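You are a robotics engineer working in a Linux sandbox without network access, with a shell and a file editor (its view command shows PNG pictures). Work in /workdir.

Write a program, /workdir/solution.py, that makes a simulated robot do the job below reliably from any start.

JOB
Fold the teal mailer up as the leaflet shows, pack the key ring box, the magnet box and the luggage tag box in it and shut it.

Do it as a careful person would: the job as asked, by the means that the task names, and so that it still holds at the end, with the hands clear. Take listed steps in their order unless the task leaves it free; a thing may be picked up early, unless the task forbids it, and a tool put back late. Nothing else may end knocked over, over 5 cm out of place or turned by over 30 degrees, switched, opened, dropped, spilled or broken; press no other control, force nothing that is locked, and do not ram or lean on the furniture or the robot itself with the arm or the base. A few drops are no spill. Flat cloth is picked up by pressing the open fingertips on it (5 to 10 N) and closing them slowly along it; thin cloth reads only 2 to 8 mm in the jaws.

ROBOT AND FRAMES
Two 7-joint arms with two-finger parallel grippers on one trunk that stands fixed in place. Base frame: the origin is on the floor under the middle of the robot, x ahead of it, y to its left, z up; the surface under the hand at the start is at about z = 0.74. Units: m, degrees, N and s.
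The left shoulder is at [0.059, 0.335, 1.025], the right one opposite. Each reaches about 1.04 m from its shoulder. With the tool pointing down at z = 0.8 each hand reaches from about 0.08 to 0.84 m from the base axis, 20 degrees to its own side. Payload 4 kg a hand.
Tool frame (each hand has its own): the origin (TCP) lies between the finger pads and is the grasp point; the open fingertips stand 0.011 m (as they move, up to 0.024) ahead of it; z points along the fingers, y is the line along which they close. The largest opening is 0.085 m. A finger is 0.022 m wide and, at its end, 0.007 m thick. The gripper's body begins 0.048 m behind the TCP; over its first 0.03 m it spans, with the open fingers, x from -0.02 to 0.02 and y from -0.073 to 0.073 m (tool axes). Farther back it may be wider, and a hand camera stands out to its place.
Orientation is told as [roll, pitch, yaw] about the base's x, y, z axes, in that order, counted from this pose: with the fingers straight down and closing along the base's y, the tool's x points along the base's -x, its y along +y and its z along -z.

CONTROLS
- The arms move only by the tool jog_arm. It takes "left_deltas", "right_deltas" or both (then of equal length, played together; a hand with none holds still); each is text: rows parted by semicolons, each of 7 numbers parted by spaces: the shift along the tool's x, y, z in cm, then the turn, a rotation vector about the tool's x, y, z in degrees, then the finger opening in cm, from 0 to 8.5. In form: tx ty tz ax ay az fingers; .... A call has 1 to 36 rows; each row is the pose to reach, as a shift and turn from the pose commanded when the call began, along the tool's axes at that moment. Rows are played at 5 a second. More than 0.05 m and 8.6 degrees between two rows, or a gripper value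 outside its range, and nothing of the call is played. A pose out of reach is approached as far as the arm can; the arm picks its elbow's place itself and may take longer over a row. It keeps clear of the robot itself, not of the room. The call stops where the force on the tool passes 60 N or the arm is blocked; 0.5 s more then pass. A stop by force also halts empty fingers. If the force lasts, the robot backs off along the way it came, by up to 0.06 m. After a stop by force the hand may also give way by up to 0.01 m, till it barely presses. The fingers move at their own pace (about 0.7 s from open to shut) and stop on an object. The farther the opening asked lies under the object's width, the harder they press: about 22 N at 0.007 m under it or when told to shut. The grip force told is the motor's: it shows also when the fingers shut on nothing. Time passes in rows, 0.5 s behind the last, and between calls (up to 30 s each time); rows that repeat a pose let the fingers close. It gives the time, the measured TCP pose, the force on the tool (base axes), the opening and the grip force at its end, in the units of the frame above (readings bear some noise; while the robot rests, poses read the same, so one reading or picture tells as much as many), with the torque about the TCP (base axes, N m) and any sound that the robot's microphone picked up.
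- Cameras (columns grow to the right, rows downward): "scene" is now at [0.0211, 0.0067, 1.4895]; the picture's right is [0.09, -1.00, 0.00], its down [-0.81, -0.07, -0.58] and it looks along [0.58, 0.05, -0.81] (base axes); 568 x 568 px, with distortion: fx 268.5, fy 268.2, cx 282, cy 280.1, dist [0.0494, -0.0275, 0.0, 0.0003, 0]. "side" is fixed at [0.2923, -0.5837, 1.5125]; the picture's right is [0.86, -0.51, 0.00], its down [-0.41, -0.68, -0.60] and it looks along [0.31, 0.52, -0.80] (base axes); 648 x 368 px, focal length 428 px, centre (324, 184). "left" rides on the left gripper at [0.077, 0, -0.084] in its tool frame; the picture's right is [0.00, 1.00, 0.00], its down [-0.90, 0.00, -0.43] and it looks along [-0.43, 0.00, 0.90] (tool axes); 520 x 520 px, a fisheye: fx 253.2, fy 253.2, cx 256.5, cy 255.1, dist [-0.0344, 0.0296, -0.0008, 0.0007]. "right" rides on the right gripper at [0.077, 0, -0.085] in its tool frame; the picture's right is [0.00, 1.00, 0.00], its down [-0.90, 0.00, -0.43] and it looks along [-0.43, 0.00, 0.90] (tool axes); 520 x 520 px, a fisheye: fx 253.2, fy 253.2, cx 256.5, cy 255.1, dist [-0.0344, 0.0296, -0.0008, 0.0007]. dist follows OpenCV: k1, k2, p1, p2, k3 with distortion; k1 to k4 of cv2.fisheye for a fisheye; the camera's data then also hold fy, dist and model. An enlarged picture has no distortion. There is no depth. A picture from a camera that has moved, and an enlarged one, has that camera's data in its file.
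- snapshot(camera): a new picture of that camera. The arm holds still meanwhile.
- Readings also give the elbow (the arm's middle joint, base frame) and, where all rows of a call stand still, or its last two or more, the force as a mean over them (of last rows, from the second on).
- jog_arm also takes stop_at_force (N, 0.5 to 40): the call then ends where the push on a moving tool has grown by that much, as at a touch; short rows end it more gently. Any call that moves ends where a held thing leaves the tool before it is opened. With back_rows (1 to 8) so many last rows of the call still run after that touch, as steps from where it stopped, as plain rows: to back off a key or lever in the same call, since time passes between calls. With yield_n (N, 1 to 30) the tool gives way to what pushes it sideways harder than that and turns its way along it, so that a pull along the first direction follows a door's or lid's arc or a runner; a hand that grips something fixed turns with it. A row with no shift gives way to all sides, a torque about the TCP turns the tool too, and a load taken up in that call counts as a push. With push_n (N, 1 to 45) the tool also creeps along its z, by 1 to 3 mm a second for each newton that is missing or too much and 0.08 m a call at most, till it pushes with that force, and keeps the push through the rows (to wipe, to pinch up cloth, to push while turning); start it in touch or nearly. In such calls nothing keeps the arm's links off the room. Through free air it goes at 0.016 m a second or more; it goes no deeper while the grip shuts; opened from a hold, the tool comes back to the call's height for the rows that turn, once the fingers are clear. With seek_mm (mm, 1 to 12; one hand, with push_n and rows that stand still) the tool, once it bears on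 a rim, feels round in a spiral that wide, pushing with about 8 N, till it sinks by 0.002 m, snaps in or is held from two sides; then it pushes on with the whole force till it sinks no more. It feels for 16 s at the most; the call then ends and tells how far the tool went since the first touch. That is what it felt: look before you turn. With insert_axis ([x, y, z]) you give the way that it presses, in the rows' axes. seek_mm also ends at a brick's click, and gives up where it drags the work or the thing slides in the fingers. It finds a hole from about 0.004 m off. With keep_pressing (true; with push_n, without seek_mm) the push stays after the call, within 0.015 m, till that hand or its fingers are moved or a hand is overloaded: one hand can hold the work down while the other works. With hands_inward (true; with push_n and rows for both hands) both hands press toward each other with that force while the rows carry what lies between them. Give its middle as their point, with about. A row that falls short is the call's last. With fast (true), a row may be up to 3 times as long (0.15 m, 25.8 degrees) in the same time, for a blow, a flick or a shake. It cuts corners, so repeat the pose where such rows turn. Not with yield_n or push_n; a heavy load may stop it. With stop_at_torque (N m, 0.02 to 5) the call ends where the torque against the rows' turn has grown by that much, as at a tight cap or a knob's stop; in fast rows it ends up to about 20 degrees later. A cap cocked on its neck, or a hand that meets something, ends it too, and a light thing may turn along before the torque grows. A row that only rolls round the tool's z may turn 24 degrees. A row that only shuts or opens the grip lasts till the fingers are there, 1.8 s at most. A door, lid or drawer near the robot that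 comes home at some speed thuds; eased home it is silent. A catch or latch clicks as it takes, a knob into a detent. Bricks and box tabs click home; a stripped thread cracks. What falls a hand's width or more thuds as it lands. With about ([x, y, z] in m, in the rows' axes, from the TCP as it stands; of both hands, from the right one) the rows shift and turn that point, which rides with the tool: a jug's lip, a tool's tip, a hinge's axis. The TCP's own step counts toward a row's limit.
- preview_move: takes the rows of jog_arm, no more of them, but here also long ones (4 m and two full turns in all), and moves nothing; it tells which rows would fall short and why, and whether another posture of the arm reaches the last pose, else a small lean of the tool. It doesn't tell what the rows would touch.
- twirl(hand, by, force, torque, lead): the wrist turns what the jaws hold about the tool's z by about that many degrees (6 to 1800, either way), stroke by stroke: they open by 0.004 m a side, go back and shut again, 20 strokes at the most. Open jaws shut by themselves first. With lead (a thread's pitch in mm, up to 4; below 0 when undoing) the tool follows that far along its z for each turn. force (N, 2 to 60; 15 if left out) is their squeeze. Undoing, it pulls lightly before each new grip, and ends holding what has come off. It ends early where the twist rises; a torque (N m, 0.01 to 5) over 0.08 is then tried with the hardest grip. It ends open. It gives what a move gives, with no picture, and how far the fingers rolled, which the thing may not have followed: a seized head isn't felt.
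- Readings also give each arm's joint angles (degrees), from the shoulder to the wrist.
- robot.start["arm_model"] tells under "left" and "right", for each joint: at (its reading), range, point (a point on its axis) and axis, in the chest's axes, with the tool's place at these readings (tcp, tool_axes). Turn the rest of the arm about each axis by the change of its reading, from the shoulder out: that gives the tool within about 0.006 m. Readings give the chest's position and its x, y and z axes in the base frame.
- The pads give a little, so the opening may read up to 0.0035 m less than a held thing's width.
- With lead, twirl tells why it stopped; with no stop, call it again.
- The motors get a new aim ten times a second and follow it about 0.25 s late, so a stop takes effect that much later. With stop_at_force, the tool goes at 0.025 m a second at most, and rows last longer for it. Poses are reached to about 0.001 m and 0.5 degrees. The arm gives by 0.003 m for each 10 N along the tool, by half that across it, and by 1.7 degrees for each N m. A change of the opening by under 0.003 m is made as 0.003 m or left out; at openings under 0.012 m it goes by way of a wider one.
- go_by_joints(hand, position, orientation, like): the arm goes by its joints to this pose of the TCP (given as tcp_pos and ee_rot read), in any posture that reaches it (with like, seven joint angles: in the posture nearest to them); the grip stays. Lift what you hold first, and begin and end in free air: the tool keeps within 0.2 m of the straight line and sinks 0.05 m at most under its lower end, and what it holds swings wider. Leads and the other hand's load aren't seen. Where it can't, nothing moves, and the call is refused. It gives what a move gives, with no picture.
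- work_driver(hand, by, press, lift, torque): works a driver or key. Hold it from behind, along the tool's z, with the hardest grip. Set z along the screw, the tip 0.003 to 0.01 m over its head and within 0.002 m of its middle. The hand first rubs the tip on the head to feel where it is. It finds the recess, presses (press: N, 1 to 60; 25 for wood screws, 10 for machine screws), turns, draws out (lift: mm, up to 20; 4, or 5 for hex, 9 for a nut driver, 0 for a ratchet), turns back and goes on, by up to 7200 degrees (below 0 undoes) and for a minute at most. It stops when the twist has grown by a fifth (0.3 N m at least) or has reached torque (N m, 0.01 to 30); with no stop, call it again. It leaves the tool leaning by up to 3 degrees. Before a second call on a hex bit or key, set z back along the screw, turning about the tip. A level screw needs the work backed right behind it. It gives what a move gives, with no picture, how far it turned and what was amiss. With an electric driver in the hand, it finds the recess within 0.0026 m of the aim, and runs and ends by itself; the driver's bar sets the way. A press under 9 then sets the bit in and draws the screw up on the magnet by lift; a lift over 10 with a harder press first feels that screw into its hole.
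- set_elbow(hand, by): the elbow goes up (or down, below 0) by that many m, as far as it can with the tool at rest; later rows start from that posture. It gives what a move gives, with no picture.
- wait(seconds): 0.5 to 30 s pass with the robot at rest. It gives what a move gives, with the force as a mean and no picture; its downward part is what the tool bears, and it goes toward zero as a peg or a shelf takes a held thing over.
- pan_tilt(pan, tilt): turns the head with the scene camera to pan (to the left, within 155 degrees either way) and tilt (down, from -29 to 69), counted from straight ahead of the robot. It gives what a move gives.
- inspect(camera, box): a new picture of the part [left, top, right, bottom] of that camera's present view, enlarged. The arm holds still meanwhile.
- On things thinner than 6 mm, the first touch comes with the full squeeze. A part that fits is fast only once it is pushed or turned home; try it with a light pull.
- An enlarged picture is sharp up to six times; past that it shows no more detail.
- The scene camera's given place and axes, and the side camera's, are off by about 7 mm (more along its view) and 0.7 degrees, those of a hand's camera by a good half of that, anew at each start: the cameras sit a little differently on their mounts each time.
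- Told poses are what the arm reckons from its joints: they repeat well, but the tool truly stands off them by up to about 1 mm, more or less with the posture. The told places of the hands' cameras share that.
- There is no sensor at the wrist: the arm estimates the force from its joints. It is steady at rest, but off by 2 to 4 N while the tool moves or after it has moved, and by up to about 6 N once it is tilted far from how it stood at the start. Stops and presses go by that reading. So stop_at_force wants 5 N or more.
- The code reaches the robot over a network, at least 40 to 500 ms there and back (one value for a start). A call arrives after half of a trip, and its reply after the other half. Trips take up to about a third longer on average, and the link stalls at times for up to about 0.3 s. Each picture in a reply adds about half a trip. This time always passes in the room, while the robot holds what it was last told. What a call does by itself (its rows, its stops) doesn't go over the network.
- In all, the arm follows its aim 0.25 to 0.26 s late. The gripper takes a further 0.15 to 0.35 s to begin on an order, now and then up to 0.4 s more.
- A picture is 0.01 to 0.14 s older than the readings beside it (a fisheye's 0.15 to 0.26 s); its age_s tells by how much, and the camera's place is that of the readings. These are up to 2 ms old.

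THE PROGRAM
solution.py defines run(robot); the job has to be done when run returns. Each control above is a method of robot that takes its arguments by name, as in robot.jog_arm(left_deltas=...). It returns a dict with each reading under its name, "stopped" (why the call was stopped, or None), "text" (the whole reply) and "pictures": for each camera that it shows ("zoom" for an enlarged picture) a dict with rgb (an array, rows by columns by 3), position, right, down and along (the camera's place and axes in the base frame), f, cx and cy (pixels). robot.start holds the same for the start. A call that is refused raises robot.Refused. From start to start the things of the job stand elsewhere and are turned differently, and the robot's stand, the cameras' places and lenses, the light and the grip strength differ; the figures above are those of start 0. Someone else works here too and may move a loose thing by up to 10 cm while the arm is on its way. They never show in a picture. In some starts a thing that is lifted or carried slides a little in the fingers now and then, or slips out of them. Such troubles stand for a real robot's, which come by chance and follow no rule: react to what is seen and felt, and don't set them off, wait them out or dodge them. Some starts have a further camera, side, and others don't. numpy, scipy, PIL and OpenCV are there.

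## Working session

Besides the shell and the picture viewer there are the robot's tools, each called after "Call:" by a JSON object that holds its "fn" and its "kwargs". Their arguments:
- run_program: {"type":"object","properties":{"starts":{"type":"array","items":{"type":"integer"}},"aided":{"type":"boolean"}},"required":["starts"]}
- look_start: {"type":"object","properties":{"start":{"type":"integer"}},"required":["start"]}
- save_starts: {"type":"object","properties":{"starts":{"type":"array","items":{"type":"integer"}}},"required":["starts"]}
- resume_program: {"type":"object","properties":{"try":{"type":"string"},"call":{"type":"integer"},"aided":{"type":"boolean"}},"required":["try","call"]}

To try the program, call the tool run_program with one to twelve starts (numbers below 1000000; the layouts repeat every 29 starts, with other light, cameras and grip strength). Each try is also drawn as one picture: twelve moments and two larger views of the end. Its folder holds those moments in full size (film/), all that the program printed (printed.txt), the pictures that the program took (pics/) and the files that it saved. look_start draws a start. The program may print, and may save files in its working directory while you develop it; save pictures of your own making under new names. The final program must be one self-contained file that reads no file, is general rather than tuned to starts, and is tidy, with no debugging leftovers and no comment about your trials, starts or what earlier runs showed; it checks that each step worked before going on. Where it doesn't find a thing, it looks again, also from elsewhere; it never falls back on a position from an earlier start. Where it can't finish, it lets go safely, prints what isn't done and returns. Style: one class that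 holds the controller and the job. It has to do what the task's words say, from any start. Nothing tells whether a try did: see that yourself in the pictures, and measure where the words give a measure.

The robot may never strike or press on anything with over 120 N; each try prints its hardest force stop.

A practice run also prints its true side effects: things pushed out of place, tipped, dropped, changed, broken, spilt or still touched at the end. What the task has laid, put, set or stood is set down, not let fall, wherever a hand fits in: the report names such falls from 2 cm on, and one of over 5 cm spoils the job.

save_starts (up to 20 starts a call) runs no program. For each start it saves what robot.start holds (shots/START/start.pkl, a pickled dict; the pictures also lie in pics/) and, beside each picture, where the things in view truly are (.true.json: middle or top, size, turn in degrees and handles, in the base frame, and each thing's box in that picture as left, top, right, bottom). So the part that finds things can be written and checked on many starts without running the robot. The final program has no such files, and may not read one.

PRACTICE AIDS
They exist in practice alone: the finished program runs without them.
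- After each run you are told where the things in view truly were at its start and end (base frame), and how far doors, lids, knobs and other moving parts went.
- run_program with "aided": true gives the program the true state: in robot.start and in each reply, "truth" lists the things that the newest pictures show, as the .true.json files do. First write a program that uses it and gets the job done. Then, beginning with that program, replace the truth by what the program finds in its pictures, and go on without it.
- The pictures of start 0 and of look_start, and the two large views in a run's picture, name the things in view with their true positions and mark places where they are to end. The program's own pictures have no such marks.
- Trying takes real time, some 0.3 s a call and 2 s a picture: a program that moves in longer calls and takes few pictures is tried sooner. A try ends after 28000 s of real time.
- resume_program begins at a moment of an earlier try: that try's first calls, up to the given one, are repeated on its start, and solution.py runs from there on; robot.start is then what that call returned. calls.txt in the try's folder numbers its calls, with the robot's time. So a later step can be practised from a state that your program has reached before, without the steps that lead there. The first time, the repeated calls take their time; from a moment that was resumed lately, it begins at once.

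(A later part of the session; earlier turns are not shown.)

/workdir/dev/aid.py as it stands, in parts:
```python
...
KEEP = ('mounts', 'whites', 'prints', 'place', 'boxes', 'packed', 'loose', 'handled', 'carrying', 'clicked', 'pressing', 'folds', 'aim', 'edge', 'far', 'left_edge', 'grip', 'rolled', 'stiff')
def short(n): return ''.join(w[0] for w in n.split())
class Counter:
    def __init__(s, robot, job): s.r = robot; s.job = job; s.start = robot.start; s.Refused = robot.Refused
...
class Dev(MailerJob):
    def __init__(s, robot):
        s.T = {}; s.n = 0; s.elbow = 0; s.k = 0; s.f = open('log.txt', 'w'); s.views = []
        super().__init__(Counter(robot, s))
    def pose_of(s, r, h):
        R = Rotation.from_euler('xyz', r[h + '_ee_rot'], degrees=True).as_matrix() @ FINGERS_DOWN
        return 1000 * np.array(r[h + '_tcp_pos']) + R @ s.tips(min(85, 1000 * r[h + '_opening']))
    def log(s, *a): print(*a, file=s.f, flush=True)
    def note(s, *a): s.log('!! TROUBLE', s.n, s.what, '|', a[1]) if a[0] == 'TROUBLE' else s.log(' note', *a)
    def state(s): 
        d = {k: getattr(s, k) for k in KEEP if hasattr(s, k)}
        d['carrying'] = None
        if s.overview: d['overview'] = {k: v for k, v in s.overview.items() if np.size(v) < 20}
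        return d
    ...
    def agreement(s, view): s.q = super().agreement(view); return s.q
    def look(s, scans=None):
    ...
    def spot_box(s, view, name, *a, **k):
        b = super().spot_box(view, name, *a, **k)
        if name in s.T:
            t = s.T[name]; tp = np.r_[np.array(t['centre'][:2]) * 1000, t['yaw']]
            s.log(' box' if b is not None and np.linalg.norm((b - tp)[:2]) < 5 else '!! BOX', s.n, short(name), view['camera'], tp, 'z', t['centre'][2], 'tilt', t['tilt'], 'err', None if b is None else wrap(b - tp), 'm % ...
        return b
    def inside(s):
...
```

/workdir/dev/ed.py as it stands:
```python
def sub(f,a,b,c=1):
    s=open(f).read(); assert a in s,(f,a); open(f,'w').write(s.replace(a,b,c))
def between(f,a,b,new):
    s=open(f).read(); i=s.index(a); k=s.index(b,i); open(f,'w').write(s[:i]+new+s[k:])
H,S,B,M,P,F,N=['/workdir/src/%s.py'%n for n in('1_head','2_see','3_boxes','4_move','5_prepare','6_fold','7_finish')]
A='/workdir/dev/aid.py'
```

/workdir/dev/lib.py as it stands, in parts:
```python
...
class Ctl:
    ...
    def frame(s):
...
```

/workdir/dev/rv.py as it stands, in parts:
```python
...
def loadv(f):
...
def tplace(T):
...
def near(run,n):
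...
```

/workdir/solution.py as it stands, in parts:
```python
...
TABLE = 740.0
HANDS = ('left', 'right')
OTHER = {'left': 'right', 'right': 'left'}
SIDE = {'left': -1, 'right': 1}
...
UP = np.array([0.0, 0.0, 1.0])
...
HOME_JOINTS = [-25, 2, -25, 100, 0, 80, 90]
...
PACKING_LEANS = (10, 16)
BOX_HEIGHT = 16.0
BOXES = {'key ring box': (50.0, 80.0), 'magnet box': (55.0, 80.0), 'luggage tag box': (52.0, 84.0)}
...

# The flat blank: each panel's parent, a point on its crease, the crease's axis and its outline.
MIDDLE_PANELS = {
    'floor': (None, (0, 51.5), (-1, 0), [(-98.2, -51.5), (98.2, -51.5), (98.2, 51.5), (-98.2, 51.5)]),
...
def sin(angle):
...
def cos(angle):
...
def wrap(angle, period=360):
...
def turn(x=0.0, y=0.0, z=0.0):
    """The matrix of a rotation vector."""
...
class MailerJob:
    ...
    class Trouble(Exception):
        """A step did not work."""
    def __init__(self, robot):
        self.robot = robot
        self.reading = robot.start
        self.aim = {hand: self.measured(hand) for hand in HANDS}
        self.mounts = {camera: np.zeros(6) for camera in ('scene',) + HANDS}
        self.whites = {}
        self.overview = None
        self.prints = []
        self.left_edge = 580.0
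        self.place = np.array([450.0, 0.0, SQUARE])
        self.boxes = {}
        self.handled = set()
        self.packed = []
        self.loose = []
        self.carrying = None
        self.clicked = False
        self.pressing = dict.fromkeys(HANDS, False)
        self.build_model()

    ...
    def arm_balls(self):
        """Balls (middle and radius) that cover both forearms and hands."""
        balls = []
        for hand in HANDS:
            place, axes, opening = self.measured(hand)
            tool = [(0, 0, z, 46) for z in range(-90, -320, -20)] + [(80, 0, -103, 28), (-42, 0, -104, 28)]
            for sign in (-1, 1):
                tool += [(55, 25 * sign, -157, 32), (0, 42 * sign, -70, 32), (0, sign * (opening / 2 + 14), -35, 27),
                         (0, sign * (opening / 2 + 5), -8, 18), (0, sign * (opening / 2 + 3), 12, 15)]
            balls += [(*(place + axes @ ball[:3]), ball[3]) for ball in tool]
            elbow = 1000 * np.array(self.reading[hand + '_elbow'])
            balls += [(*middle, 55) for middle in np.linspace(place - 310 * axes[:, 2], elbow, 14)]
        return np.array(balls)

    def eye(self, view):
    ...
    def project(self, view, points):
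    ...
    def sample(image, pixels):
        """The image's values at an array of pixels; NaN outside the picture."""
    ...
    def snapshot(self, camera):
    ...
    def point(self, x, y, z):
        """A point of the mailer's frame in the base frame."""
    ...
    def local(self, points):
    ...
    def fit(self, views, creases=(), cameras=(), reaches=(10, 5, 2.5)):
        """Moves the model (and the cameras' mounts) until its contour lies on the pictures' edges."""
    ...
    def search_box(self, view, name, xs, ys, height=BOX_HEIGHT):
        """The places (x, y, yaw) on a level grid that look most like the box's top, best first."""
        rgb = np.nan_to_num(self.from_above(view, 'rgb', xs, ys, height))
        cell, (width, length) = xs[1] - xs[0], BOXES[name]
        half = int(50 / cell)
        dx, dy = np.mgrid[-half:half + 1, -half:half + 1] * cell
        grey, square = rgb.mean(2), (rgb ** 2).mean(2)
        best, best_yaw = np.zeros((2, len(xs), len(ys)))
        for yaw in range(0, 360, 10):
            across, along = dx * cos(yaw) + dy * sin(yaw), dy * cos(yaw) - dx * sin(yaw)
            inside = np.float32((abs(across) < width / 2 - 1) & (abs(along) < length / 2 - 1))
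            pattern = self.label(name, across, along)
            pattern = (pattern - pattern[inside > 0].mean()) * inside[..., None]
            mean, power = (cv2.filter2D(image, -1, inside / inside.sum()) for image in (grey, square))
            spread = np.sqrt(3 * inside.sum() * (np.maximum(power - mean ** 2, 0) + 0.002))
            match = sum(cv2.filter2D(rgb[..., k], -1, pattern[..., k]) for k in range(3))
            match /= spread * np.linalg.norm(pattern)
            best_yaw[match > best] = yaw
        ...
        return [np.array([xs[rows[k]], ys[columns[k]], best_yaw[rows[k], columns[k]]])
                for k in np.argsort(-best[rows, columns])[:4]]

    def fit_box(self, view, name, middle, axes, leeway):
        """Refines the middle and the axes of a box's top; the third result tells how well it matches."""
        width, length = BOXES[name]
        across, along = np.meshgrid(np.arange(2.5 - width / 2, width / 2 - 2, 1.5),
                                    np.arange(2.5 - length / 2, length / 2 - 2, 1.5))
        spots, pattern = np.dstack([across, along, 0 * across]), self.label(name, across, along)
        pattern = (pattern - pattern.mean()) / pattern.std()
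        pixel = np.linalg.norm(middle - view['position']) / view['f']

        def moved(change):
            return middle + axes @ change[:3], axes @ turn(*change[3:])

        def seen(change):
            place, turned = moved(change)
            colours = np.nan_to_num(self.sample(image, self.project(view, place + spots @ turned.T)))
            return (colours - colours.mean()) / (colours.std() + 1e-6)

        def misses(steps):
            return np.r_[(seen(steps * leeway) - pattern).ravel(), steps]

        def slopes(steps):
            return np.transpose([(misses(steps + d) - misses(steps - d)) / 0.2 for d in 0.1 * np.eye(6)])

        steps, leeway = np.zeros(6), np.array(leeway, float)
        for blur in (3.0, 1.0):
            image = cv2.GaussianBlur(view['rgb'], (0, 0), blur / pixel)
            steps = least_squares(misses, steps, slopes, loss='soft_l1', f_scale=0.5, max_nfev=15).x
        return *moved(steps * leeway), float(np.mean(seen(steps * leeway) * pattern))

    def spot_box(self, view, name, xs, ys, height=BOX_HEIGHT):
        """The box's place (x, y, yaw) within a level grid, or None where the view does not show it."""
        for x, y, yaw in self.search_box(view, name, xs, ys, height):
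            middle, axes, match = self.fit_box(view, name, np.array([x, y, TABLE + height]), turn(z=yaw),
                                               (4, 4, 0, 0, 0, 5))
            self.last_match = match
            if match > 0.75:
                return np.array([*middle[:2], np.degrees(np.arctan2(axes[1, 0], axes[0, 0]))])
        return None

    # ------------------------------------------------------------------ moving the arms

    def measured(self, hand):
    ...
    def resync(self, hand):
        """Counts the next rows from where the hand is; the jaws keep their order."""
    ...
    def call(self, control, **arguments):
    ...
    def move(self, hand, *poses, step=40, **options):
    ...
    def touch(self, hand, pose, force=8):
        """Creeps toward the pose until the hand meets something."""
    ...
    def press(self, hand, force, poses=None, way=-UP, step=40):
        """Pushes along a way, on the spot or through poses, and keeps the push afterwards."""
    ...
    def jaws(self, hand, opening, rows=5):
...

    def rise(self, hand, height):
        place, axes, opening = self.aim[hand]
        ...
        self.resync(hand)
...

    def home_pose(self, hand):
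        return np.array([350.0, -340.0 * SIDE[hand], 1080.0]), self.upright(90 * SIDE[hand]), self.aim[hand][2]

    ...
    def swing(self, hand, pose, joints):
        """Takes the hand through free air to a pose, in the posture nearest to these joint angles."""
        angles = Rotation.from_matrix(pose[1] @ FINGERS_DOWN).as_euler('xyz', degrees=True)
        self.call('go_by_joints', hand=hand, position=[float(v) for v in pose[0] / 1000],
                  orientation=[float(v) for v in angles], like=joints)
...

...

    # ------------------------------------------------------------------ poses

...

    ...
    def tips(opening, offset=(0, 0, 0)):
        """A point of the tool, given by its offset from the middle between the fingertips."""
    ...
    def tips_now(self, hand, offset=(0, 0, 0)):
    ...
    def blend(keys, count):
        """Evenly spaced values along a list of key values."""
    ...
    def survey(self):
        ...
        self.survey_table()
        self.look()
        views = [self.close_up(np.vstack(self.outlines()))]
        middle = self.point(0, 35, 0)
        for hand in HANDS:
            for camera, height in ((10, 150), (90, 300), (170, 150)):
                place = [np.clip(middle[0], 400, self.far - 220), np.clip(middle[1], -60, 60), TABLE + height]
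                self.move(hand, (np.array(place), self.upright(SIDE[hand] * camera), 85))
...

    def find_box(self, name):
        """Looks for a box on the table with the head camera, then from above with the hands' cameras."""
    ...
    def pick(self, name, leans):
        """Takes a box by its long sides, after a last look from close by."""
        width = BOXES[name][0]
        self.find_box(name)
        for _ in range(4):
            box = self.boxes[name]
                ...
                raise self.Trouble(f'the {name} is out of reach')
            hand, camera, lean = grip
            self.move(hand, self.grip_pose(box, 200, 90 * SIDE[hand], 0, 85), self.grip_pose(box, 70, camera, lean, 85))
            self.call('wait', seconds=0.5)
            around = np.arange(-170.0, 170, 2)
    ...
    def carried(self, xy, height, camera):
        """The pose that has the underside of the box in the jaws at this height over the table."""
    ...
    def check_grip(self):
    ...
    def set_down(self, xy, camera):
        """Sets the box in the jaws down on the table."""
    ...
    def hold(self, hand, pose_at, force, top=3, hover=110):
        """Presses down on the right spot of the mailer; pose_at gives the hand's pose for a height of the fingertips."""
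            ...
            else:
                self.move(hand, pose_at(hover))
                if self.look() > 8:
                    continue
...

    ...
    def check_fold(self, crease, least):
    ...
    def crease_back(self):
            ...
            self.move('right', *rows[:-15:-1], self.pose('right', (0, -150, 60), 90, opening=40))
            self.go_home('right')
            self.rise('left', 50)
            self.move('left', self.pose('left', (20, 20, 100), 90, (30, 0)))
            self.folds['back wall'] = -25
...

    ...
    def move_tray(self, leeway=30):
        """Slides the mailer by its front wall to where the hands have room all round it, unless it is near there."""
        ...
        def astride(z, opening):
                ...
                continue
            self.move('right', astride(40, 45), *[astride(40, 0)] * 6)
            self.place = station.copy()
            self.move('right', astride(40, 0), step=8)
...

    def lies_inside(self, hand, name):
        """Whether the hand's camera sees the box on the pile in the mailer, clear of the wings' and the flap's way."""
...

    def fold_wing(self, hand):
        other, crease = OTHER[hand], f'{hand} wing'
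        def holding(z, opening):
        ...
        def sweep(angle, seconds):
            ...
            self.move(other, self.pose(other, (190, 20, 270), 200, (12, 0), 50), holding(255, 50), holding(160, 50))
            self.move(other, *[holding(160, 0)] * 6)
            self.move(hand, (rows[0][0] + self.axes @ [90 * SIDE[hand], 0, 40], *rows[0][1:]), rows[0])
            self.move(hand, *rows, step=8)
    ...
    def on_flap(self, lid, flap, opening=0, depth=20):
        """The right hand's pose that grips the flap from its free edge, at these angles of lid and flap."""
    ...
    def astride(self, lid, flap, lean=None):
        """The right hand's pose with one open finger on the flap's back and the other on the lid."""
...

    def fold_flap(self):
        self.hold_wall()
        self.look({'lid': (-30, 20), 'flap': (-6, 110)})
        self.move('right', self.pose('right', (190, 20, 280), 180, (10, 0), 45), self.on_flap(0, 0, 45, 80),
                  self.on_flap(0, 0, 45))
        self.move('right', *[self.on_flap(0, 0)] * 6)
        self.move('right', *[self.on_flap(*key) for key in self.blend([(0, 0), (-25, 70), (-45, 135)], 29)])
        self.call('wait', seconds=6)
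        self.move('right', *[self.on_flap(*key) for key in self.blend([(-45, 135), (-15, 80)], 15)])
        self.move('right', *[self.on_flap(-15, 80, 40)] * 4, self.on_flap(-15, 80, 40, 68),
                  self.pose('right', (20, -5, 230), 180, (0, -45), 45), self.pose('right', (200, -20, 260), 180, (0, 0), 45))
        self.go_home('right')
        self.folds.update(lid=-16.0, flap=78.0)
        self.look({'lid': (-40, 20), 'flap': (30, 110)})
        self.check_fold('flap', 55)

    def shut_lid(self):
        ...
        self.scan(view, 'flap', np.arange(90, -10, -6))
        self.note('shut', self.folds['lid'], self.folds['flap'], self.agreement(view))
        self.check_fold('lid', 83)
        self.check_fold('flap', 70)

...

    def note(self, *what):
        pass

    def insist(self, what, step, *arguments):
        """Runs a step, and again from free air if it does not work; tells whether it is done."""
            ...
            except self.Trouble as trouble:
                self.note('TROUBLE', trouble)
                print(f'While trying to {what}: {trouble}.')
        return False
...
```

```bash
cd /workdir; PYTHONPATH=dev python3 - <<'E'
from ed import *
# ---- boxes
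sub(H,"\n# The flat blank:","LEAST_MATCH = {'key ring box': 0.68, 'magnet box': 0.8, 'luggage tag box': 0.82}\n\n# The flat blank:")
sub(H,"        self.handled = set()\n        self.packed = []\n","        self.handled = set()\n        self.packed = []\n")
s=open(B).read(); i=s.index("    def fit_box("); open(B,'w').write(s[:i]+'''    def fit_box(self, view, name, middle, axes, leeway):
        """Refines the middle and the axes of a box's top; the third result tells how well it matches."""
        width, length = BOXES[name]
        across, along = np.meshgrid(np.arange(2.5 - width / 2, width / 2 - 2, 1.5),
                                    np.arange(2.5 - length / 2, length / 2 - 2, 1.5))
        spots, label = np.dstack([across, along, 0 * across]), self.label(name, across, along)
        ramps = spots + UP
        shading = np.linalg.pinv((ramps * label.mean(2, keepdims=True)).reshape(-1, 3))
        pattern = (label - label.mean()) / label.std()
        pixel = np.linalg.norm(middle - view['position']) / view['f']

        def moved(change):
            return middle + axes @ change[:3], axes @ turn(*change[3:])

        def seen(change):
            place, turned = moved(change)
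            colours = np.nan_to_num(self.sample(image, self.project(view, place + spots @ turned.T)))
            colours /= np.maximum(ramps @ (shading @ colours.mean(2).ravel()), 0.1)[..., None]
            return (colours - colours.mean()) / (colours.std() + 1e-6)

        def misses(steps):
            return np.r_[(seen(steps * leeway) - pattern).ravel(), steps]

        def slopes(steps):
            return np.transpose([(misses(steps + d) - misses(steps - d)) / 0.2 for d in 0.1 * np.eye(6)])

        steps, leeway = np.zeros(6), np.array(leeway, float)
        for blur in (3.0, 1.0):
            image = cv2.GaussianBlur(view['rgb'], (0, 0), blur / pixel)
            steps = least_squares(misses, steps, slopes, loss='soft_l1', f_scale=0.5, max_nfev=15).x
        return *moved(steps * leeway), float(np.mean(seen(steps * leeway) * pattern))

    def spot_box(self, view, name, xs, ys, heights=(BOX_HEIGHT,), tilt=0):
        """The box's place (x, y, yaw) within a level grid, or None where the view does not show it."""
        fits = [self.fit_box(view, name, np.array([x, y, TABLE + height]), turn(z=yaw), (4, 4, 0, 0, tilt, 5))
                for height in heights for x, y, yaw in self.search_box(view, name, xs, ys, height)]
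        middle, axes, match = max(fits, key=lambda fit: fit[2], default=(None, None, 0))
        if match < LEAST_MATCH[name]:
            return None
        return np.array([*middle[:2], np.degrees(np.arctan2(-axes[0, 1], axes[1, 1]))])
''')
sub(B,"np.argsort(-best[rows, columns])[:4]]","np.argsort(-best[rows, columns])[:3]]")
# ---- moving
between(M,"    def rise(","    def home_pose",'''    def clamp(self, hand, pose):
        """Shuts the jaws on a panel."""
        self.move(hand, *[pose] * 6)
        if not 1.5 < self.measured(hand)[2] < 5:
            raise self.Trouble(f'the {hand} hand did not get the card between its fingers')

    def rise(self, hand, height):
        place, axes, opening = self.aim[hand]
        self.move(hand, (place + height * UP, axes, opening))
        if self.pressing[hand]:
            self.resync(hand)
            self.pressing[hand] = False

''')
between(M,"        self.call('go_by_joints'","    # ------------------------------------------------------------------ poses",'''        stopped = self.call('go_by_joints', hand=hand, position=[float(v) for v in pose[0] / 1000],
                            orientation=[float(v) for v in angles], like=joints)['stopped']
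        self.pressing[hand] = False
        if stopped:
            self.resync(hand)
            raise self.Trouble(stopped)
        self.aim[hand] = (*pose[:2], self.aim[hand][2])

    def at_home(self, hand):
        return np.linalg.norm(self.aim[hand][0] - self.home_pose(hand)[0]) < 5

    def go_home(self, *hands):
        """Takes these hands up and aside, out of the head camera's view."""
        for hand in hands:
            if self.at_home(hand):
                continue
            climb = TABLE + 260 - self.aim[hand][0][2]
            try:
                if climb > 0 or self.pressing[hand]:
                    self.rise(hand, max(climb, 20))
            except self.Trouble:
                if self.measured(hand)[0][2] < TABLE + 150:
                    raise
            self.swing(hand, self.home_pose(hand), HOME_JOINTS)

    def let_go(self):
        """Backs both hands out of whatever they are doing; a box goes back to where it was taken."""
        if self.carrying:
            hand, box = self.carrying.hand, self.boxes[self.carrying.name]
            place, axes, opening = self.aim[hand]
            if np.linalg.norm(place[:2] - box[:2]) > 60:
                self.move(hand, (np.r_[place[:2], TABLE + 100], axes, opening), self.carried(box, 80, 90 * SIDE[hand]))
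            self.set_down(box, 90 * SIDE[hand])
        for hand in sorted(HANDS, key=self.pressing.get):
            if self.at_home(hand):
                continue
            place, axes, opening = self.measured(hand)
            with suppress(self.Trouble):
                if self.reading[hand + '_finger_force'] > 5 and opening > 2:
                    self.jaws(hand, opening + 12)
                if place[2] < TABLE + 260:
                    self.move(hand, (place - 70 * axes[:, 2], axes, self.aim[hand][2]))
            with suppress(self.Trouble):
                self.go_home(hand)
        self.go_home(*HANDS)

''')
# ---- prepare
sub(P,"        for hand in HANDS:\n            self.go_home(hand)\n        self.call('pan_tilt'","        self.go_home(*HANDS)\n        self.call('pan_tilt'")
sub(P,"        width = BOXES[name][0]\n        self.find_box(name)\n","        width = BOXES[name][0]\n")
sub(P,"            hand, camera, lean = grip\n","            hand, camera, lean = grip\n            self.go_home(OTHER[hand])\n")
between(P,"                self.look()\n                if np.linalg.norm((self.measured","            else:\n                self.move(hand, pose_at(hover))",'''                self.look()
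                if (np.linalg.norm((self.measured(hand)[0] - pose_at(top)[0])[:2]) < 6
                        and self.reading[hand + '_wrist_force'][2] > force / 2):
                    return
                self.rise(hand, 40)
''')
# ---- fold
sub(F,"            for hand in HANDS:\n                self.go_home(hand)\n            self.look()","            self.go_home(*HANDS)\n            self.look()")
sub(F,"            self.move('right', astride(40, 45), *[astride(40, 0)] * 6)\n","            self.move('right', astride(40, 45))\n            self.clamp('right', astride(40, 0))\n")
# ---- finish
between(N,"    def lies_inside(","    def fold_wing(",'''    def find_inside(self, hand, name):
        """The place (x, y, yaw) in the mailer's frame at which the hand's camera sees a box inside, or None."""
        aside = self.pose(hand, (170, -40, 170), 230, opening=85)
        self.move(hand, aside, self.pose(hand, (0, 10, 150), 270, (0, -10), 85))
        self.call('wait', seconds=0.5)
        view, place = self.snapshot(hand), self.place
        self.move(hand, aside)
        self.go_home(hand)
        self.fit([view], reaches=(10, 5, 2))
        seen = self.spot_box(view, name, place[0] + np.arange(-75.0, 75, 1.5), place[1] + np.arange(-140.0, 140, 1.5),
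                             3 + BOX_HEIGHT * np.arange(1, len(self.packed) + 2), tilt=10)
        if seen is not None:
            seen = np.r_[self.local([*seen[:2], TABLE])[:2], wrap(seen[2] - self.place[2], 180)]
        self.place = place
        return seen if seen is not None and abs(seen[0]) < 85 else None

    def drag_box(self, hand, start, shift, lean):
        """Slides a box under the shut fingertips; its place and the shift are in the mailer's frame."""
        def pose(xy, z):
            return self.pose(hand, (SIDE[hand] * xy[0], xy[1], z), 270, (lean, -6))

        aside = self.pose(hand, (170, -40, 170), 230)
        self.move(hand, aside, pose(start, 120), pose(start, 66))
        self.touch(hand, pose(start, 6), 6)
        self.press(hand, 7, [self.aim[hand]] * 4 + [pose(start + shift, self.tips_now(hand)[2])], step=4)
        self.rise(hand, 110)
        self.move(hand, aside)
        self.go_home(*HANDS[::SIDE[OTHER[hand]]])

    def fetch(self, name):
        """Takes a box from the table; one that lies close beside the mailer is first drawn away from it."""
        self.find_box(name)
        x, y, _ = self.local([*self.boxes[name][:2], TABLE])
        if abs(x) < 110 and abs(y) < 120:
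            raise self.Trouble(f'the {name} is out of reach at the mailer')
        if abs(x) < 185:
            self.drag_box('left' if x < 0 else 'right', np.array([x, y]), [225 * np.sign(x) - x, 0], 12)
            self.find_box(name)
        return self.pick(name, PACKING_LEANS)

    def put_in(self, grip):
        """Carries the box in the jaws into the mailer and sets it down on the floor or on the pile."""
        name, hand = grip[:2]
        box, width, level = self.boxes[name], BOXES[name][0], 3 + BOX_HEIGHT * len(self.packed)

        def over(x, y, height):
            return self.carried(self.point(SIDE[hand] * x, y, 0), height, self.place[2] + 270)

        self.move(hand, self.carried(box, 25, grip.camera), self.carried(box, 30, 110 * SIDE[hand]),
                  over(210, -20, 30), step=30)
        self.check_grip()
        self.look()
        place, axes, _ = self.measured(hand)
        grasp = place + axes @ self.tips(width) + (BOX_HEIGHT - grip.height) * UP
        turned = turn(z=self.place[2] + box[2] - grip.camera - 90)
        top, _, match = self.fit_box(self.snapshot(hand), name, grasp, turned, (1, 5, 3, 4, 0.5, 1))
        slid = (top - grasp) @ self.axes[:, 1] * (match > 0.6)
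        y = 4 - slid + np.clip(slid, -2, 2)
        self.move(hand, over(170, y, 80), over(0, y, 80), over(0, y, 70))
        self.check_grip()
        self.touch(hand, over(0, y, -5), 7)
        if self.tips_now(hand)[2] > level + grip.height + 8:
            raise self.Trouble(f'the {name} caught on something')
        self.jaws(hand, width + 14)
        self.carrying = None
        self.rise(hand, 125 - self.tips_now(hand)[2])

    def pack(self, name):
        """Puts a box into the mailer and sees that it lies in the middle, clear of the wings' and the flap's way."""
        self.move_tray()
        seen = self.find_inside('right', name) if name in self.handled else None
        if seen is None:
            grip = self.fetch(name)
            self.handled.add(name)
            self.put_in(grip)
            seen = self.find_inside(grip.hand, name)
        width, length = BOXES[name]
        for slack in (0, 0, 0, 1):
            if seen is None:
                raise self.Trouble(f'the {name} is not seen in the mailer')
            x, y, yaw = seen
            front = y - (length * cos(yaw) + width * abs(sin(yaw))) / 2
            if abs(x) < 14 + 36 * slack and front > -45 - 2 * slack:
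                self.packed.append(name)
                return
            if not slack:
                self.hold_wall()
                self.drag_box('right', np.array([np.clip(x, -48, 48), y]), [-x, 52 - length / 2 - y], -x / 4)
                self.look()
                seen = self.find_inside('right', name)
        raise self.Trouble(f'the {name} does not lie in the mailer as it should')

    # ------------------------------------------------------------------ shutting

    def hold_wall(self):
        def pose_at(z):
            return self.pose('left', (99.7 + 0.6 * max(z - 75, 0), 0, z), 180, (35, 0), 60, (3, 0, 0))

        if not self.pressing['left']:
            self.move('left', self.pose('left', (170, 0, 150), 180, (35, 0), 60))
        self.hold('left', pose_at, 25, top=62, hover=120)

''')
sub(N,"            self.move(other, *[holding(160, 0)] * 6)\n","            self.clamp(other, holding(160, 0))\n")
between(N,"    def fold_flap(","        self.call('wait', seconds=6)",'''    def fold_flap(self):
        """Grips the flap and folds it well past square, with the lid leaning back."""
        if self.folds['flap'] < 15:
            self.move_tray()
        self.hold_wall()
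        self.look({'lid': (-30, 30), 'flap': (-6, 110)})
        start = (self.folds['lid'], self.folds['flap']) if self.folds['flap'] > 15 else (0, 0)
        self.move('right', self.pose('right', (190, 20, 280), 180, (10, 0), 45), self.on_flap(*start, 45, 80),
                  self.on_flap(*start, 45))
        self.clamp('right', self.on_flap(*start))
        self.move('right', *[self.on_flap(*key) for key in self.blend([start, (-25, 70), (-45, 135)], 29)])
''')
sub(N,"        self.go_home('right')\n        self.go_home('left')\n","        self.go_home('right', 'left')\n")
sub(N,"        self.note('shut', self.folds['lid'], self.folds['flap'], self.agreement(view))\n","")
sub(N,"self.check_fold('flap', 70)","self.check_fold('flap', 55)")
sub(N,"    def note(self, *what):\n        pass\n\n","")
sub(N,"                self.note('TROUBLE', trouble)\n","")
sub(N,"self.go_home(*HANDS[::SIDE[OTHER[hand]]])","self.go_home(hand, OTHER[hand])")
# ---- harness
between(A,"    def note(s, *a)","    def state(s)",'''    def check_fold(s, crease, least):
        if s.what.startswith('shut'): s.log(' note shut', crease, s.folds[crease])
        super().check_fold(crease, least)
    def fit_box(s, view, name, middle, axes, leeway):
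        r = super().fit_box(view, name, middle, axes, leeway); s.last_match = max(getattr(s, 'last_match', 0), r[2])
        if leeway[2]: s.log(' note in hand', short(name), (r[0] - middle) @ s.axes, '%.2f' % r[2])
        return r
    def find_inside(s, hand, name):
        r = super().find_inside(hand, name); s.log(' found inside', short(name), r, 'true', s.inside()[short(name)] if s.T else '')
        return r
''')
sub(A,"        b = super().spot_box(view, name, *a, **k)\n","        s.last_match = 0; b = super().spot_box(view, name, *a, **k)\n")
sub(A,"        super().__init__(Counter(robot, s))\n","""        super().__init__(Counter(robot, s))
        def shout(text):
            s.log('!! TROUBLE', s.n, text) if text.startswith('While') else s.log(text)
        globals()['print'] = shout
""")
E
grep -n "print(" dev/aid.py | cut -c1-120; python3 mk.py trust=0; python3 -m pyflakes solution.py 2>/dev/null | head
```

```text
35:    def log(s, *a): print(*a, file=s.f, flush=True)
112:                if not s.insist(*step): s.log('!! GAVE UP', s.what); print('gave up', index); s.insist('let go', s.l
113:            except Exception: s.log('!! CRASH', _tb.format_exc()); print(_tb.format_exc().strip().split('\n')[-1][:2
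```

```bash
cd /workdir; PYTHONPATH=dev python3 - <<'E'
from ed import *
sub(A,"    def log(s, *a): print(*a, file=s.f, flush=True)","    def log(s, *a): _print(*a, file=s.f, flush=True)")
sub(A,"def short(n)","_print = print\ndef short(n)")
sub(A,"print('gave up', index)","_print('gave up', index)")
sub(A,"print(_tb.format_exc().strip()","_print(_tb.format_exc().strip()")
E
python3 mk.py trust=0; cd dev; cat > k6.py <<'E'
from rv import *
import time
for run,n in (('052_start9',425),('052_start12',446),('052_start13',492),('052_start12',420)):
    f=near(run,n); j,v,d=loadv(f); name=d['step'][9:]
    j.move=lambda *a,**k:None; j.call=j.move; j.go_home=j.move; j.snapshot=lambda c:v
    T=d['T']; tp=tplace(T); c=turn(z=-tp[2])@(np.array(T[name]['centre'])*1000-[*tp[:2],TABLE])
    t=time.time(); print(run,n,name,j.find_inside(d['camera'],name),c,'%.1f s'%(time.time()-t))
E
python3 k6.py
```

```text
052_start9 425 key ring box [1.7 0.  1.5] [ 2. -0. 11.] 0.7 s
052_start12 446 luggage tag box None [-194.   -11.5    8. ] 2.4 s
052_start13 492 luggage tag box [ 0.5 -6.1  0.5] [-0. -5. 43.] 2.3 s
052_start12 420 magnet box [-0.9 -1.5  0.3] [-1. -0. 27.] 1.5 s
```

Call:
{"fn": "run_program", "kwargs": {"starts": [16,17,18,19,8,9,13,0,1,2], "aided": true}}

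```text
start 16: the program ran to its end; ended at 1147 s after 557 calls; force stops 0; side effects: none; picture: runs/054_start16/film.png
truly, at the start (base frame, m): teal mailer middle [0.427, -0.001, 0.742], turned -110.0 degrees; key ring box middle [0.327, 0.338, 0.748], turned 32.0 degrees; teal mailer inside top [0.431, -0.002, 0.743], turned -110.0 degrees; magnet box middle [0.366, -0.366, 0.748], turned 10.0 degrees; luggage tag box middle [0.63, 0.209, 0.748], turned 90.0 degrees; teal mailer right lid wing middle [0.544, -0.16, 0.742], turned to 0.0 degrees (shut 90.0, open 0.0); teal mailer right back ear middle [0.464, -0.139, 0.742], turned to 0.0 degrees (shut 90.0, open 0.0); teal mailer left inner wall middle [0.496, 0.186, 0.742], turned to -0.0 degrees (shut 90.0, open 0.0); teal mailer right outer wall middle [0.383, -0.123, 0.742], turned to -0.0 degrees (shut 90.0, open 0.0); teal mailer right wall top middle [0.371, -0.155, 0.742], turned to -0.0 degrees (shut 90.0, open 0.0); teal mailer lid middle [0.582, -0.057, 0.742], turned to -0.0 degrees (shut 90.0, open 0.0); teal mailer right inner wall middle [0.359, -0.187, 0.742], turned to -0.0 degrees (shut 90.0, open 0.0); teal mailer back wall middle [0.505, -0.029, 0.742], turned to 0.0 degrees (shut 90.0, open 0.0); teal mailer left wall top middle [0.484, 0.154, 0.742], turned to -0.0 degrees (shut 90.0, open 0.0); teal mailer tuck flap middle [0.655, -0.084, 0.741], turned to -0.0 degrees (shut 90.0, open 0.0); teal mailer left outer wall middle [0.472, 0.122, 0.742], turned to -0.0 degrees (shut 90.0, open 0.0)
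truly, at the end (base frame, m): teal mailer middle [0.5, -0.05, 0.741], turned -90.0 degrees; key ring box middle [0.503, -0.05, 0.751], turned -90.0 degrees; teal mailer inside top [0.504, -0.05, 0.743], turned -90.0 degrees; magnet box middle [0.505, -0.049, 0.767], turned 91.0 degrees; luggage tag box middle [0.503, -0.051, 0.783], turned -90.0 degrees; teal mailer right wall top middle [0.5, -0.145, 0.804], turned to 94.1 degrees (shut 90.0, open 0.0); teal mailer right front ear middle [0.471, -0.146, 0.772], turned to 89.4 degrees (shut 90.0, open 0.0); teal mailer right outer wall middle [0.5, -0.149, 0.773], turned to 89.6 degrees (shut 90.0, open 0.0); teal mailer right lid wing middle [0.501, -0.137, 0.779], turned to 90.0 degrees (shut 90.0, open 0.0); teal mailer right inner wall middle [0.5, -0.142, 0.773], turned to 85.2 degrees (shut 90.0, open 0.0); teal mailer right back ear middle [0.528, -0.145, 0.771], turned to 89.5 degrees (shut 90.0, open 0.0); teal mailer lid middle [0.5, -0.05, 0.802], turned to 91.3 degrees (shut 90.0, open 0.0); teal mailer left wall top middle [0.499, 0.045, 0.804], turned to 94.0 degrees (shut 90.0, open 0.0); teal mailer front wall middle [0.448, -0.051, 0.773], turned to 89.2 degrees (shut 90.0, open 0.0); teal mailer tuck flap middle [0.451, -0.051, 0.772], turned to 88.3 degrees (shut 90.0, open 0.0); teal mailer left front ear middle [0.47, 0.045, 0.772], turned to 89.6 degrees (shut 90.0, open 0.0)
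truly, parts that move: teal mailer right lid wing turns from 90 (shut) to 0 (open) degrees: 0 at the start, 0 to 154.1 on the way, 90 at the end; teal mailer right back ear turns from 90 (shut) to 0 (open) degrees: 0 at the start, -45.9 to 146.9 on the way, 89.5 at the end; teal mailer left inner wall turns from 90 (shut) to 0 (open) degrees: -0 at the start, -0 to 110.1 on the way, 85.4 at the end; teal mailer right outer wall turns from 90 (shut) to 0 (open) degrees: -0 at the start, -0 to 90.4 on the way, 89.6 at the end; teal mailer right wall top turns from 90 (shut) to 0 (open) degrees: -0 at the start, -0 to 95 on the way, 94.1 at the end; teal mailer lid turns from 90 (shut) to 0 (open) degrees: -0 at the start, -37.9 to 91.5 on the way, 91.3 at the end; teal mailer right inner wall turns from 90 (shut) to 0 (open) degrees: -0 at the start, -0 to 110 on the way, 85.2 at the end; teal mailer back wall turns from 90 (shut) to 0 (open) degrees: 0 at the start, 0 to 152.8 on the way, 91.2 at the end

start 17: the program ran to its end; ended at 1129 s after 536 calls; force stops 0; side effects: none; picture: runs/054_start17/film.png
truly, at the start (base frame, m): teal mailer middle [0.592, -0.012, 0.741], turned -152.0 degrees; key ring box middle [0.48, 0.304, 0.748], turned -13.0 degrees; teal mailer inside top [0.594, -0.015, 0.743], turned -152.0 degrees; magnet box middle [0.47, -0.336, 0.748], turned -5.0 degrees; luggage tag box middle [0.678, 0.289, 0.748], turned -40.0 degrees; teal mailer right back ear middle [0.525, -0.138, 0.741], turned to 0.0 degrees (shut 90.0, open 0.0); teal mailer right outer wall middle [0.477, -0.072, 0.741], turned to -0.0 degrees (shut 90.0, open 0.0); teal mailer right lid wing middle [0.57, -0.208, 0.741], turned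 to 0.0 degrees (shut 90.0, open 0.0); teal mailer right wall top middle [0.446, -0.088, 0.741], turned to -0.0 degrees (shut 90.0, open 0.0); teal mailer back wall middle [0.63, -0.086, 0.741], turned to -0.0 degrees (shut 90.0, open 0.0); teal mailer right inner wall middle [0.416, -0.104, 0.741], turned to -0.0 degrees (shut 90.0, open 0.0); teal mailer lid middle [0.668, -0.158, 0.741], turned to -0.0 degrees (shut 90.0, open 0.0); teal mailer right front ear middle [0.45, 0.006, 0.741], turned to -0.0 degrees (shut 90.0, open 0.0); teal mailer front wall middle [0.554, 0.062, 0.741], turned to 0.0 degrees (shut 90.0, open 0.0); teal mailer tuck flap middle [0.704, -0.227, 0.741], turned to -0.0 degrees (shut 90.0, open 0.0); teal mailer left back ear middle [0.734, -0.03, 0.741], turned to 0.0 degrees (shut 90.0, open 0.0)
truly, at the end (base frame, m): teal mailer middle [0.506, -0.051, 0.741], turned -90.0 degrees; key ring box middle [0.511, -0.051, 0.751], turned -90.0 degrees; teal mailer inside top [0.51, -0.051, 0.743], turned -90.0 degrees; magnet box middle [0.515, -0.051, 0.767], turned 90.0 degrees; luggage tag box middle [0.511, -0.05, 0.783], turned -90.0 degrees; teal mailer right wall top middle [0.506, -0.146, 0.804], turned to 93.4 degrees (shut 90.0, open 0.0); teal mailer right front ear middle [0.477, -0.146, 0.772], turned to 89.4 degrees (shut 90.0, open 0.0); teal mailer right outer wall middle [0.506, -0.15, 0.773], turned to 89.6 degrees (shut 90.0, open 0.0); teal mailer right lid wing middle [0.507, -0.139, 0.779], turned to 89.0 degrees (shut 90.0, open 0.0); teal mailer right inner wall middle [0.506, -0.143, 0.773], turned to 85.9 degrees (shut 90.0, open 0.0); teal mailer right back ear middle [0.534, -0.146, 0.771], turned to 89.5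 degrees (shut 90.0, open 0.0); teal mailer lid middle [0.506, -0.051, 0.802], turned to 91.3 degrees (shut 90.0, open 0.0); teal mailer left wall top middle [0.506, 0.044, 0.804], turned to 94.0 degrees (shut 90.0, open 0.0); teal mailer front wall middle [0.454, -0.051, 0.773], turned to 89.2 degrees (shut 90.0, open 0.0); teal mailer tuck flap middle [0.457, -0.051, 0.772], turned to 88.3 degrees (shut 90.0, open 0.0); teal mailer left front ear middle [0.476, 0.044, 0.772], turned to 89.4 degrees (shut 90.0, open 0.0)
truly, parts that move: teal mailer right back ear turns from 90 (shut) to 0 (open) degrees: 0 at the start, -34.5 to 150.2 on the way, 89.5 at the end; teal mailer right outer wall turns from 90 (shut) to 0 (open) degrees: -0 at the start, -0 to 90.4 on the way, 89.6 at the end; teal mailer right lid wing turns from 90 (shut) to 0 (open) degrees: 0 at the start, 0 to 152.1 on the way, 89 at the end; teal mailer right wall top turns from 90 (shut) to 0 (open) degrees: -0 at the start, -0 to 94.3 on the way, 93.4 at the end; teal mailer back wall turns from 90 (shut) to 0 (open) degrees: -0 at the start, -0 to 149.9 on the way, 91.2 at the end; teal mailer right inner wall turns from 90 (shut) to 0 (open) degrees: -0 at the start, -0 to 110.1 on the way, 85.9 at the end; teal mailer lid turns from 90 (shut) to 0 (open) degrees: -0 at the start, -36.4 to 91.5 on the way, 91.3 at the end; teal mailer right front ear turns from 90 (shut) to 0 (open) degrees: -0 at the start, -43 to 152.1 on the way, 89.4 at the end

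start 18: the program ran to its end; ended at 1160 s after 515 calls; force stops 0; side effects: none; picture: runs/054_start18/film.png
truly, at the start (base frame, m): teal mailer middle [0.445, 0.181, 0.741], turned -104.0 degrees; key ring box middle [0.457, 0.474, 0.748], turned 166.0 degrees; teal mailer inside top [0.449, 0.18, 0.743], turned -104.0 degrees; magnet box middle [0.513, -0.183, 0.748], turned 179.0 degrees; luggage tag box middle [0.648, 0.447, 0.748], turned -160.0 degrees; teal mailer right inner wall middle [0.397, -0.012, 0.741], turned to -0.0 degrees (shut 90.0, open 0.0); teal mailer right wall top middle [0.405, 0.021, 0.741], turned to -0.0 degrees (shut 90.0, open 0.0); teal mailer right outer wall middle [0.413, 0.055, 0.741], turned to -0.0 degrees (shut 90.0, open 0.0); teal mailer right front ear middle [0.337, 0.087, 0.741], turned to -0.0 degrees (shut 90.0, open 0.0); teal mailer right back ear middle [0.495, 0.048, 0.741], turned to 0.0 degrees (shut 90.0, open 0.0); teal mailer left inner wall middle [0.493, 0.374, 0.741], turned to -0.0 degrees (shut 90.0, open 0.0); teal mailer left wall top middle [0.485, 0.341, 0.741], turned to -0.0 degrees (shut 90.0, open 0.0); teal mailer left outer wall middle [0.476, 0.307, 0.741], turned to -0.0 degrees (shut 90.0, open 0.0); teal mailer left front ear middle [0.394, 0.315, 0.741], turned to -0.0 degrees (shut 90.0, open 0.0); teal mailer front wall middle [0.364, 0.201, 0.741], turned to 0.0 degrees (shut 90.0, open 0.0); teal mailer right lid wing middle [0.578, 0.035, 0.741], turned to 0.0 degrees (shut 90.0, open 0.0)
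truly, at the end (base frame, m): teal mailer middle [0.505, -0.049, 0.741], turned -89.0 degrees; key ring box middle [0.51, -0.048, 0.751], turned 91.0 degrees; teal mailer inside top [0.509, -0.049, 0.743], turned -89.0 degrees; magnet box middle [0.509, -0.049, 0.767], turned -89.0 degrees; luggage tag box middle [0.511, -0.047, 0.783], turned 91.0 degrees; teal mailer right wall top middle [0.506, -0.144, 0.804], turned to 94.2 degrees (shut 90.0, open 0.0); teal mailer right front ear middle [0.477, -0.144, 0.772], turned to 89.4 degrees (shut 90.0, open 0.0); teal mailer right outer wall middle [0.506, -0.148, 0.773], turned to 89.6 degrees (shut 90.0, open 0.0); teal mailer right lid wing middle [0.508, -0.136, 0.779], turned to 89.0 degrees (shut 90.0, open 0.0); teal mailer right inner wall middle [0.506, -0.14, 0.773], turned to 85.1 degrees (shut 90.0, open 0.0); teal mailer right back ear middle [0.535, -0.144, 0.771], turned to 89.5 degrees (shut 90.0, open 0.0); teal mailer lid middle [0.506, -0.049, 0.802], turned to 91.2 degrees (shut 90.0, open 0.0); teal mailer left wall top middle [0.504, 0.046, 0.804], turned to 94.0 degrees (shut 90.0, open 0.0); teal mailer front wall middle [0.453, -0.05, 0.773], turned to 89.2 degrees (shut 90.0, open 0.0); teal mailer tuck flap middle [0.456, -0.049, 0.772], turned to 88.4 degrees (shut 90.0, open 0.0); teal mailer left front ear middle [0.475, 0.046, 0.772], turned to 89.4 degrees (shut 90.0, open 0.0)
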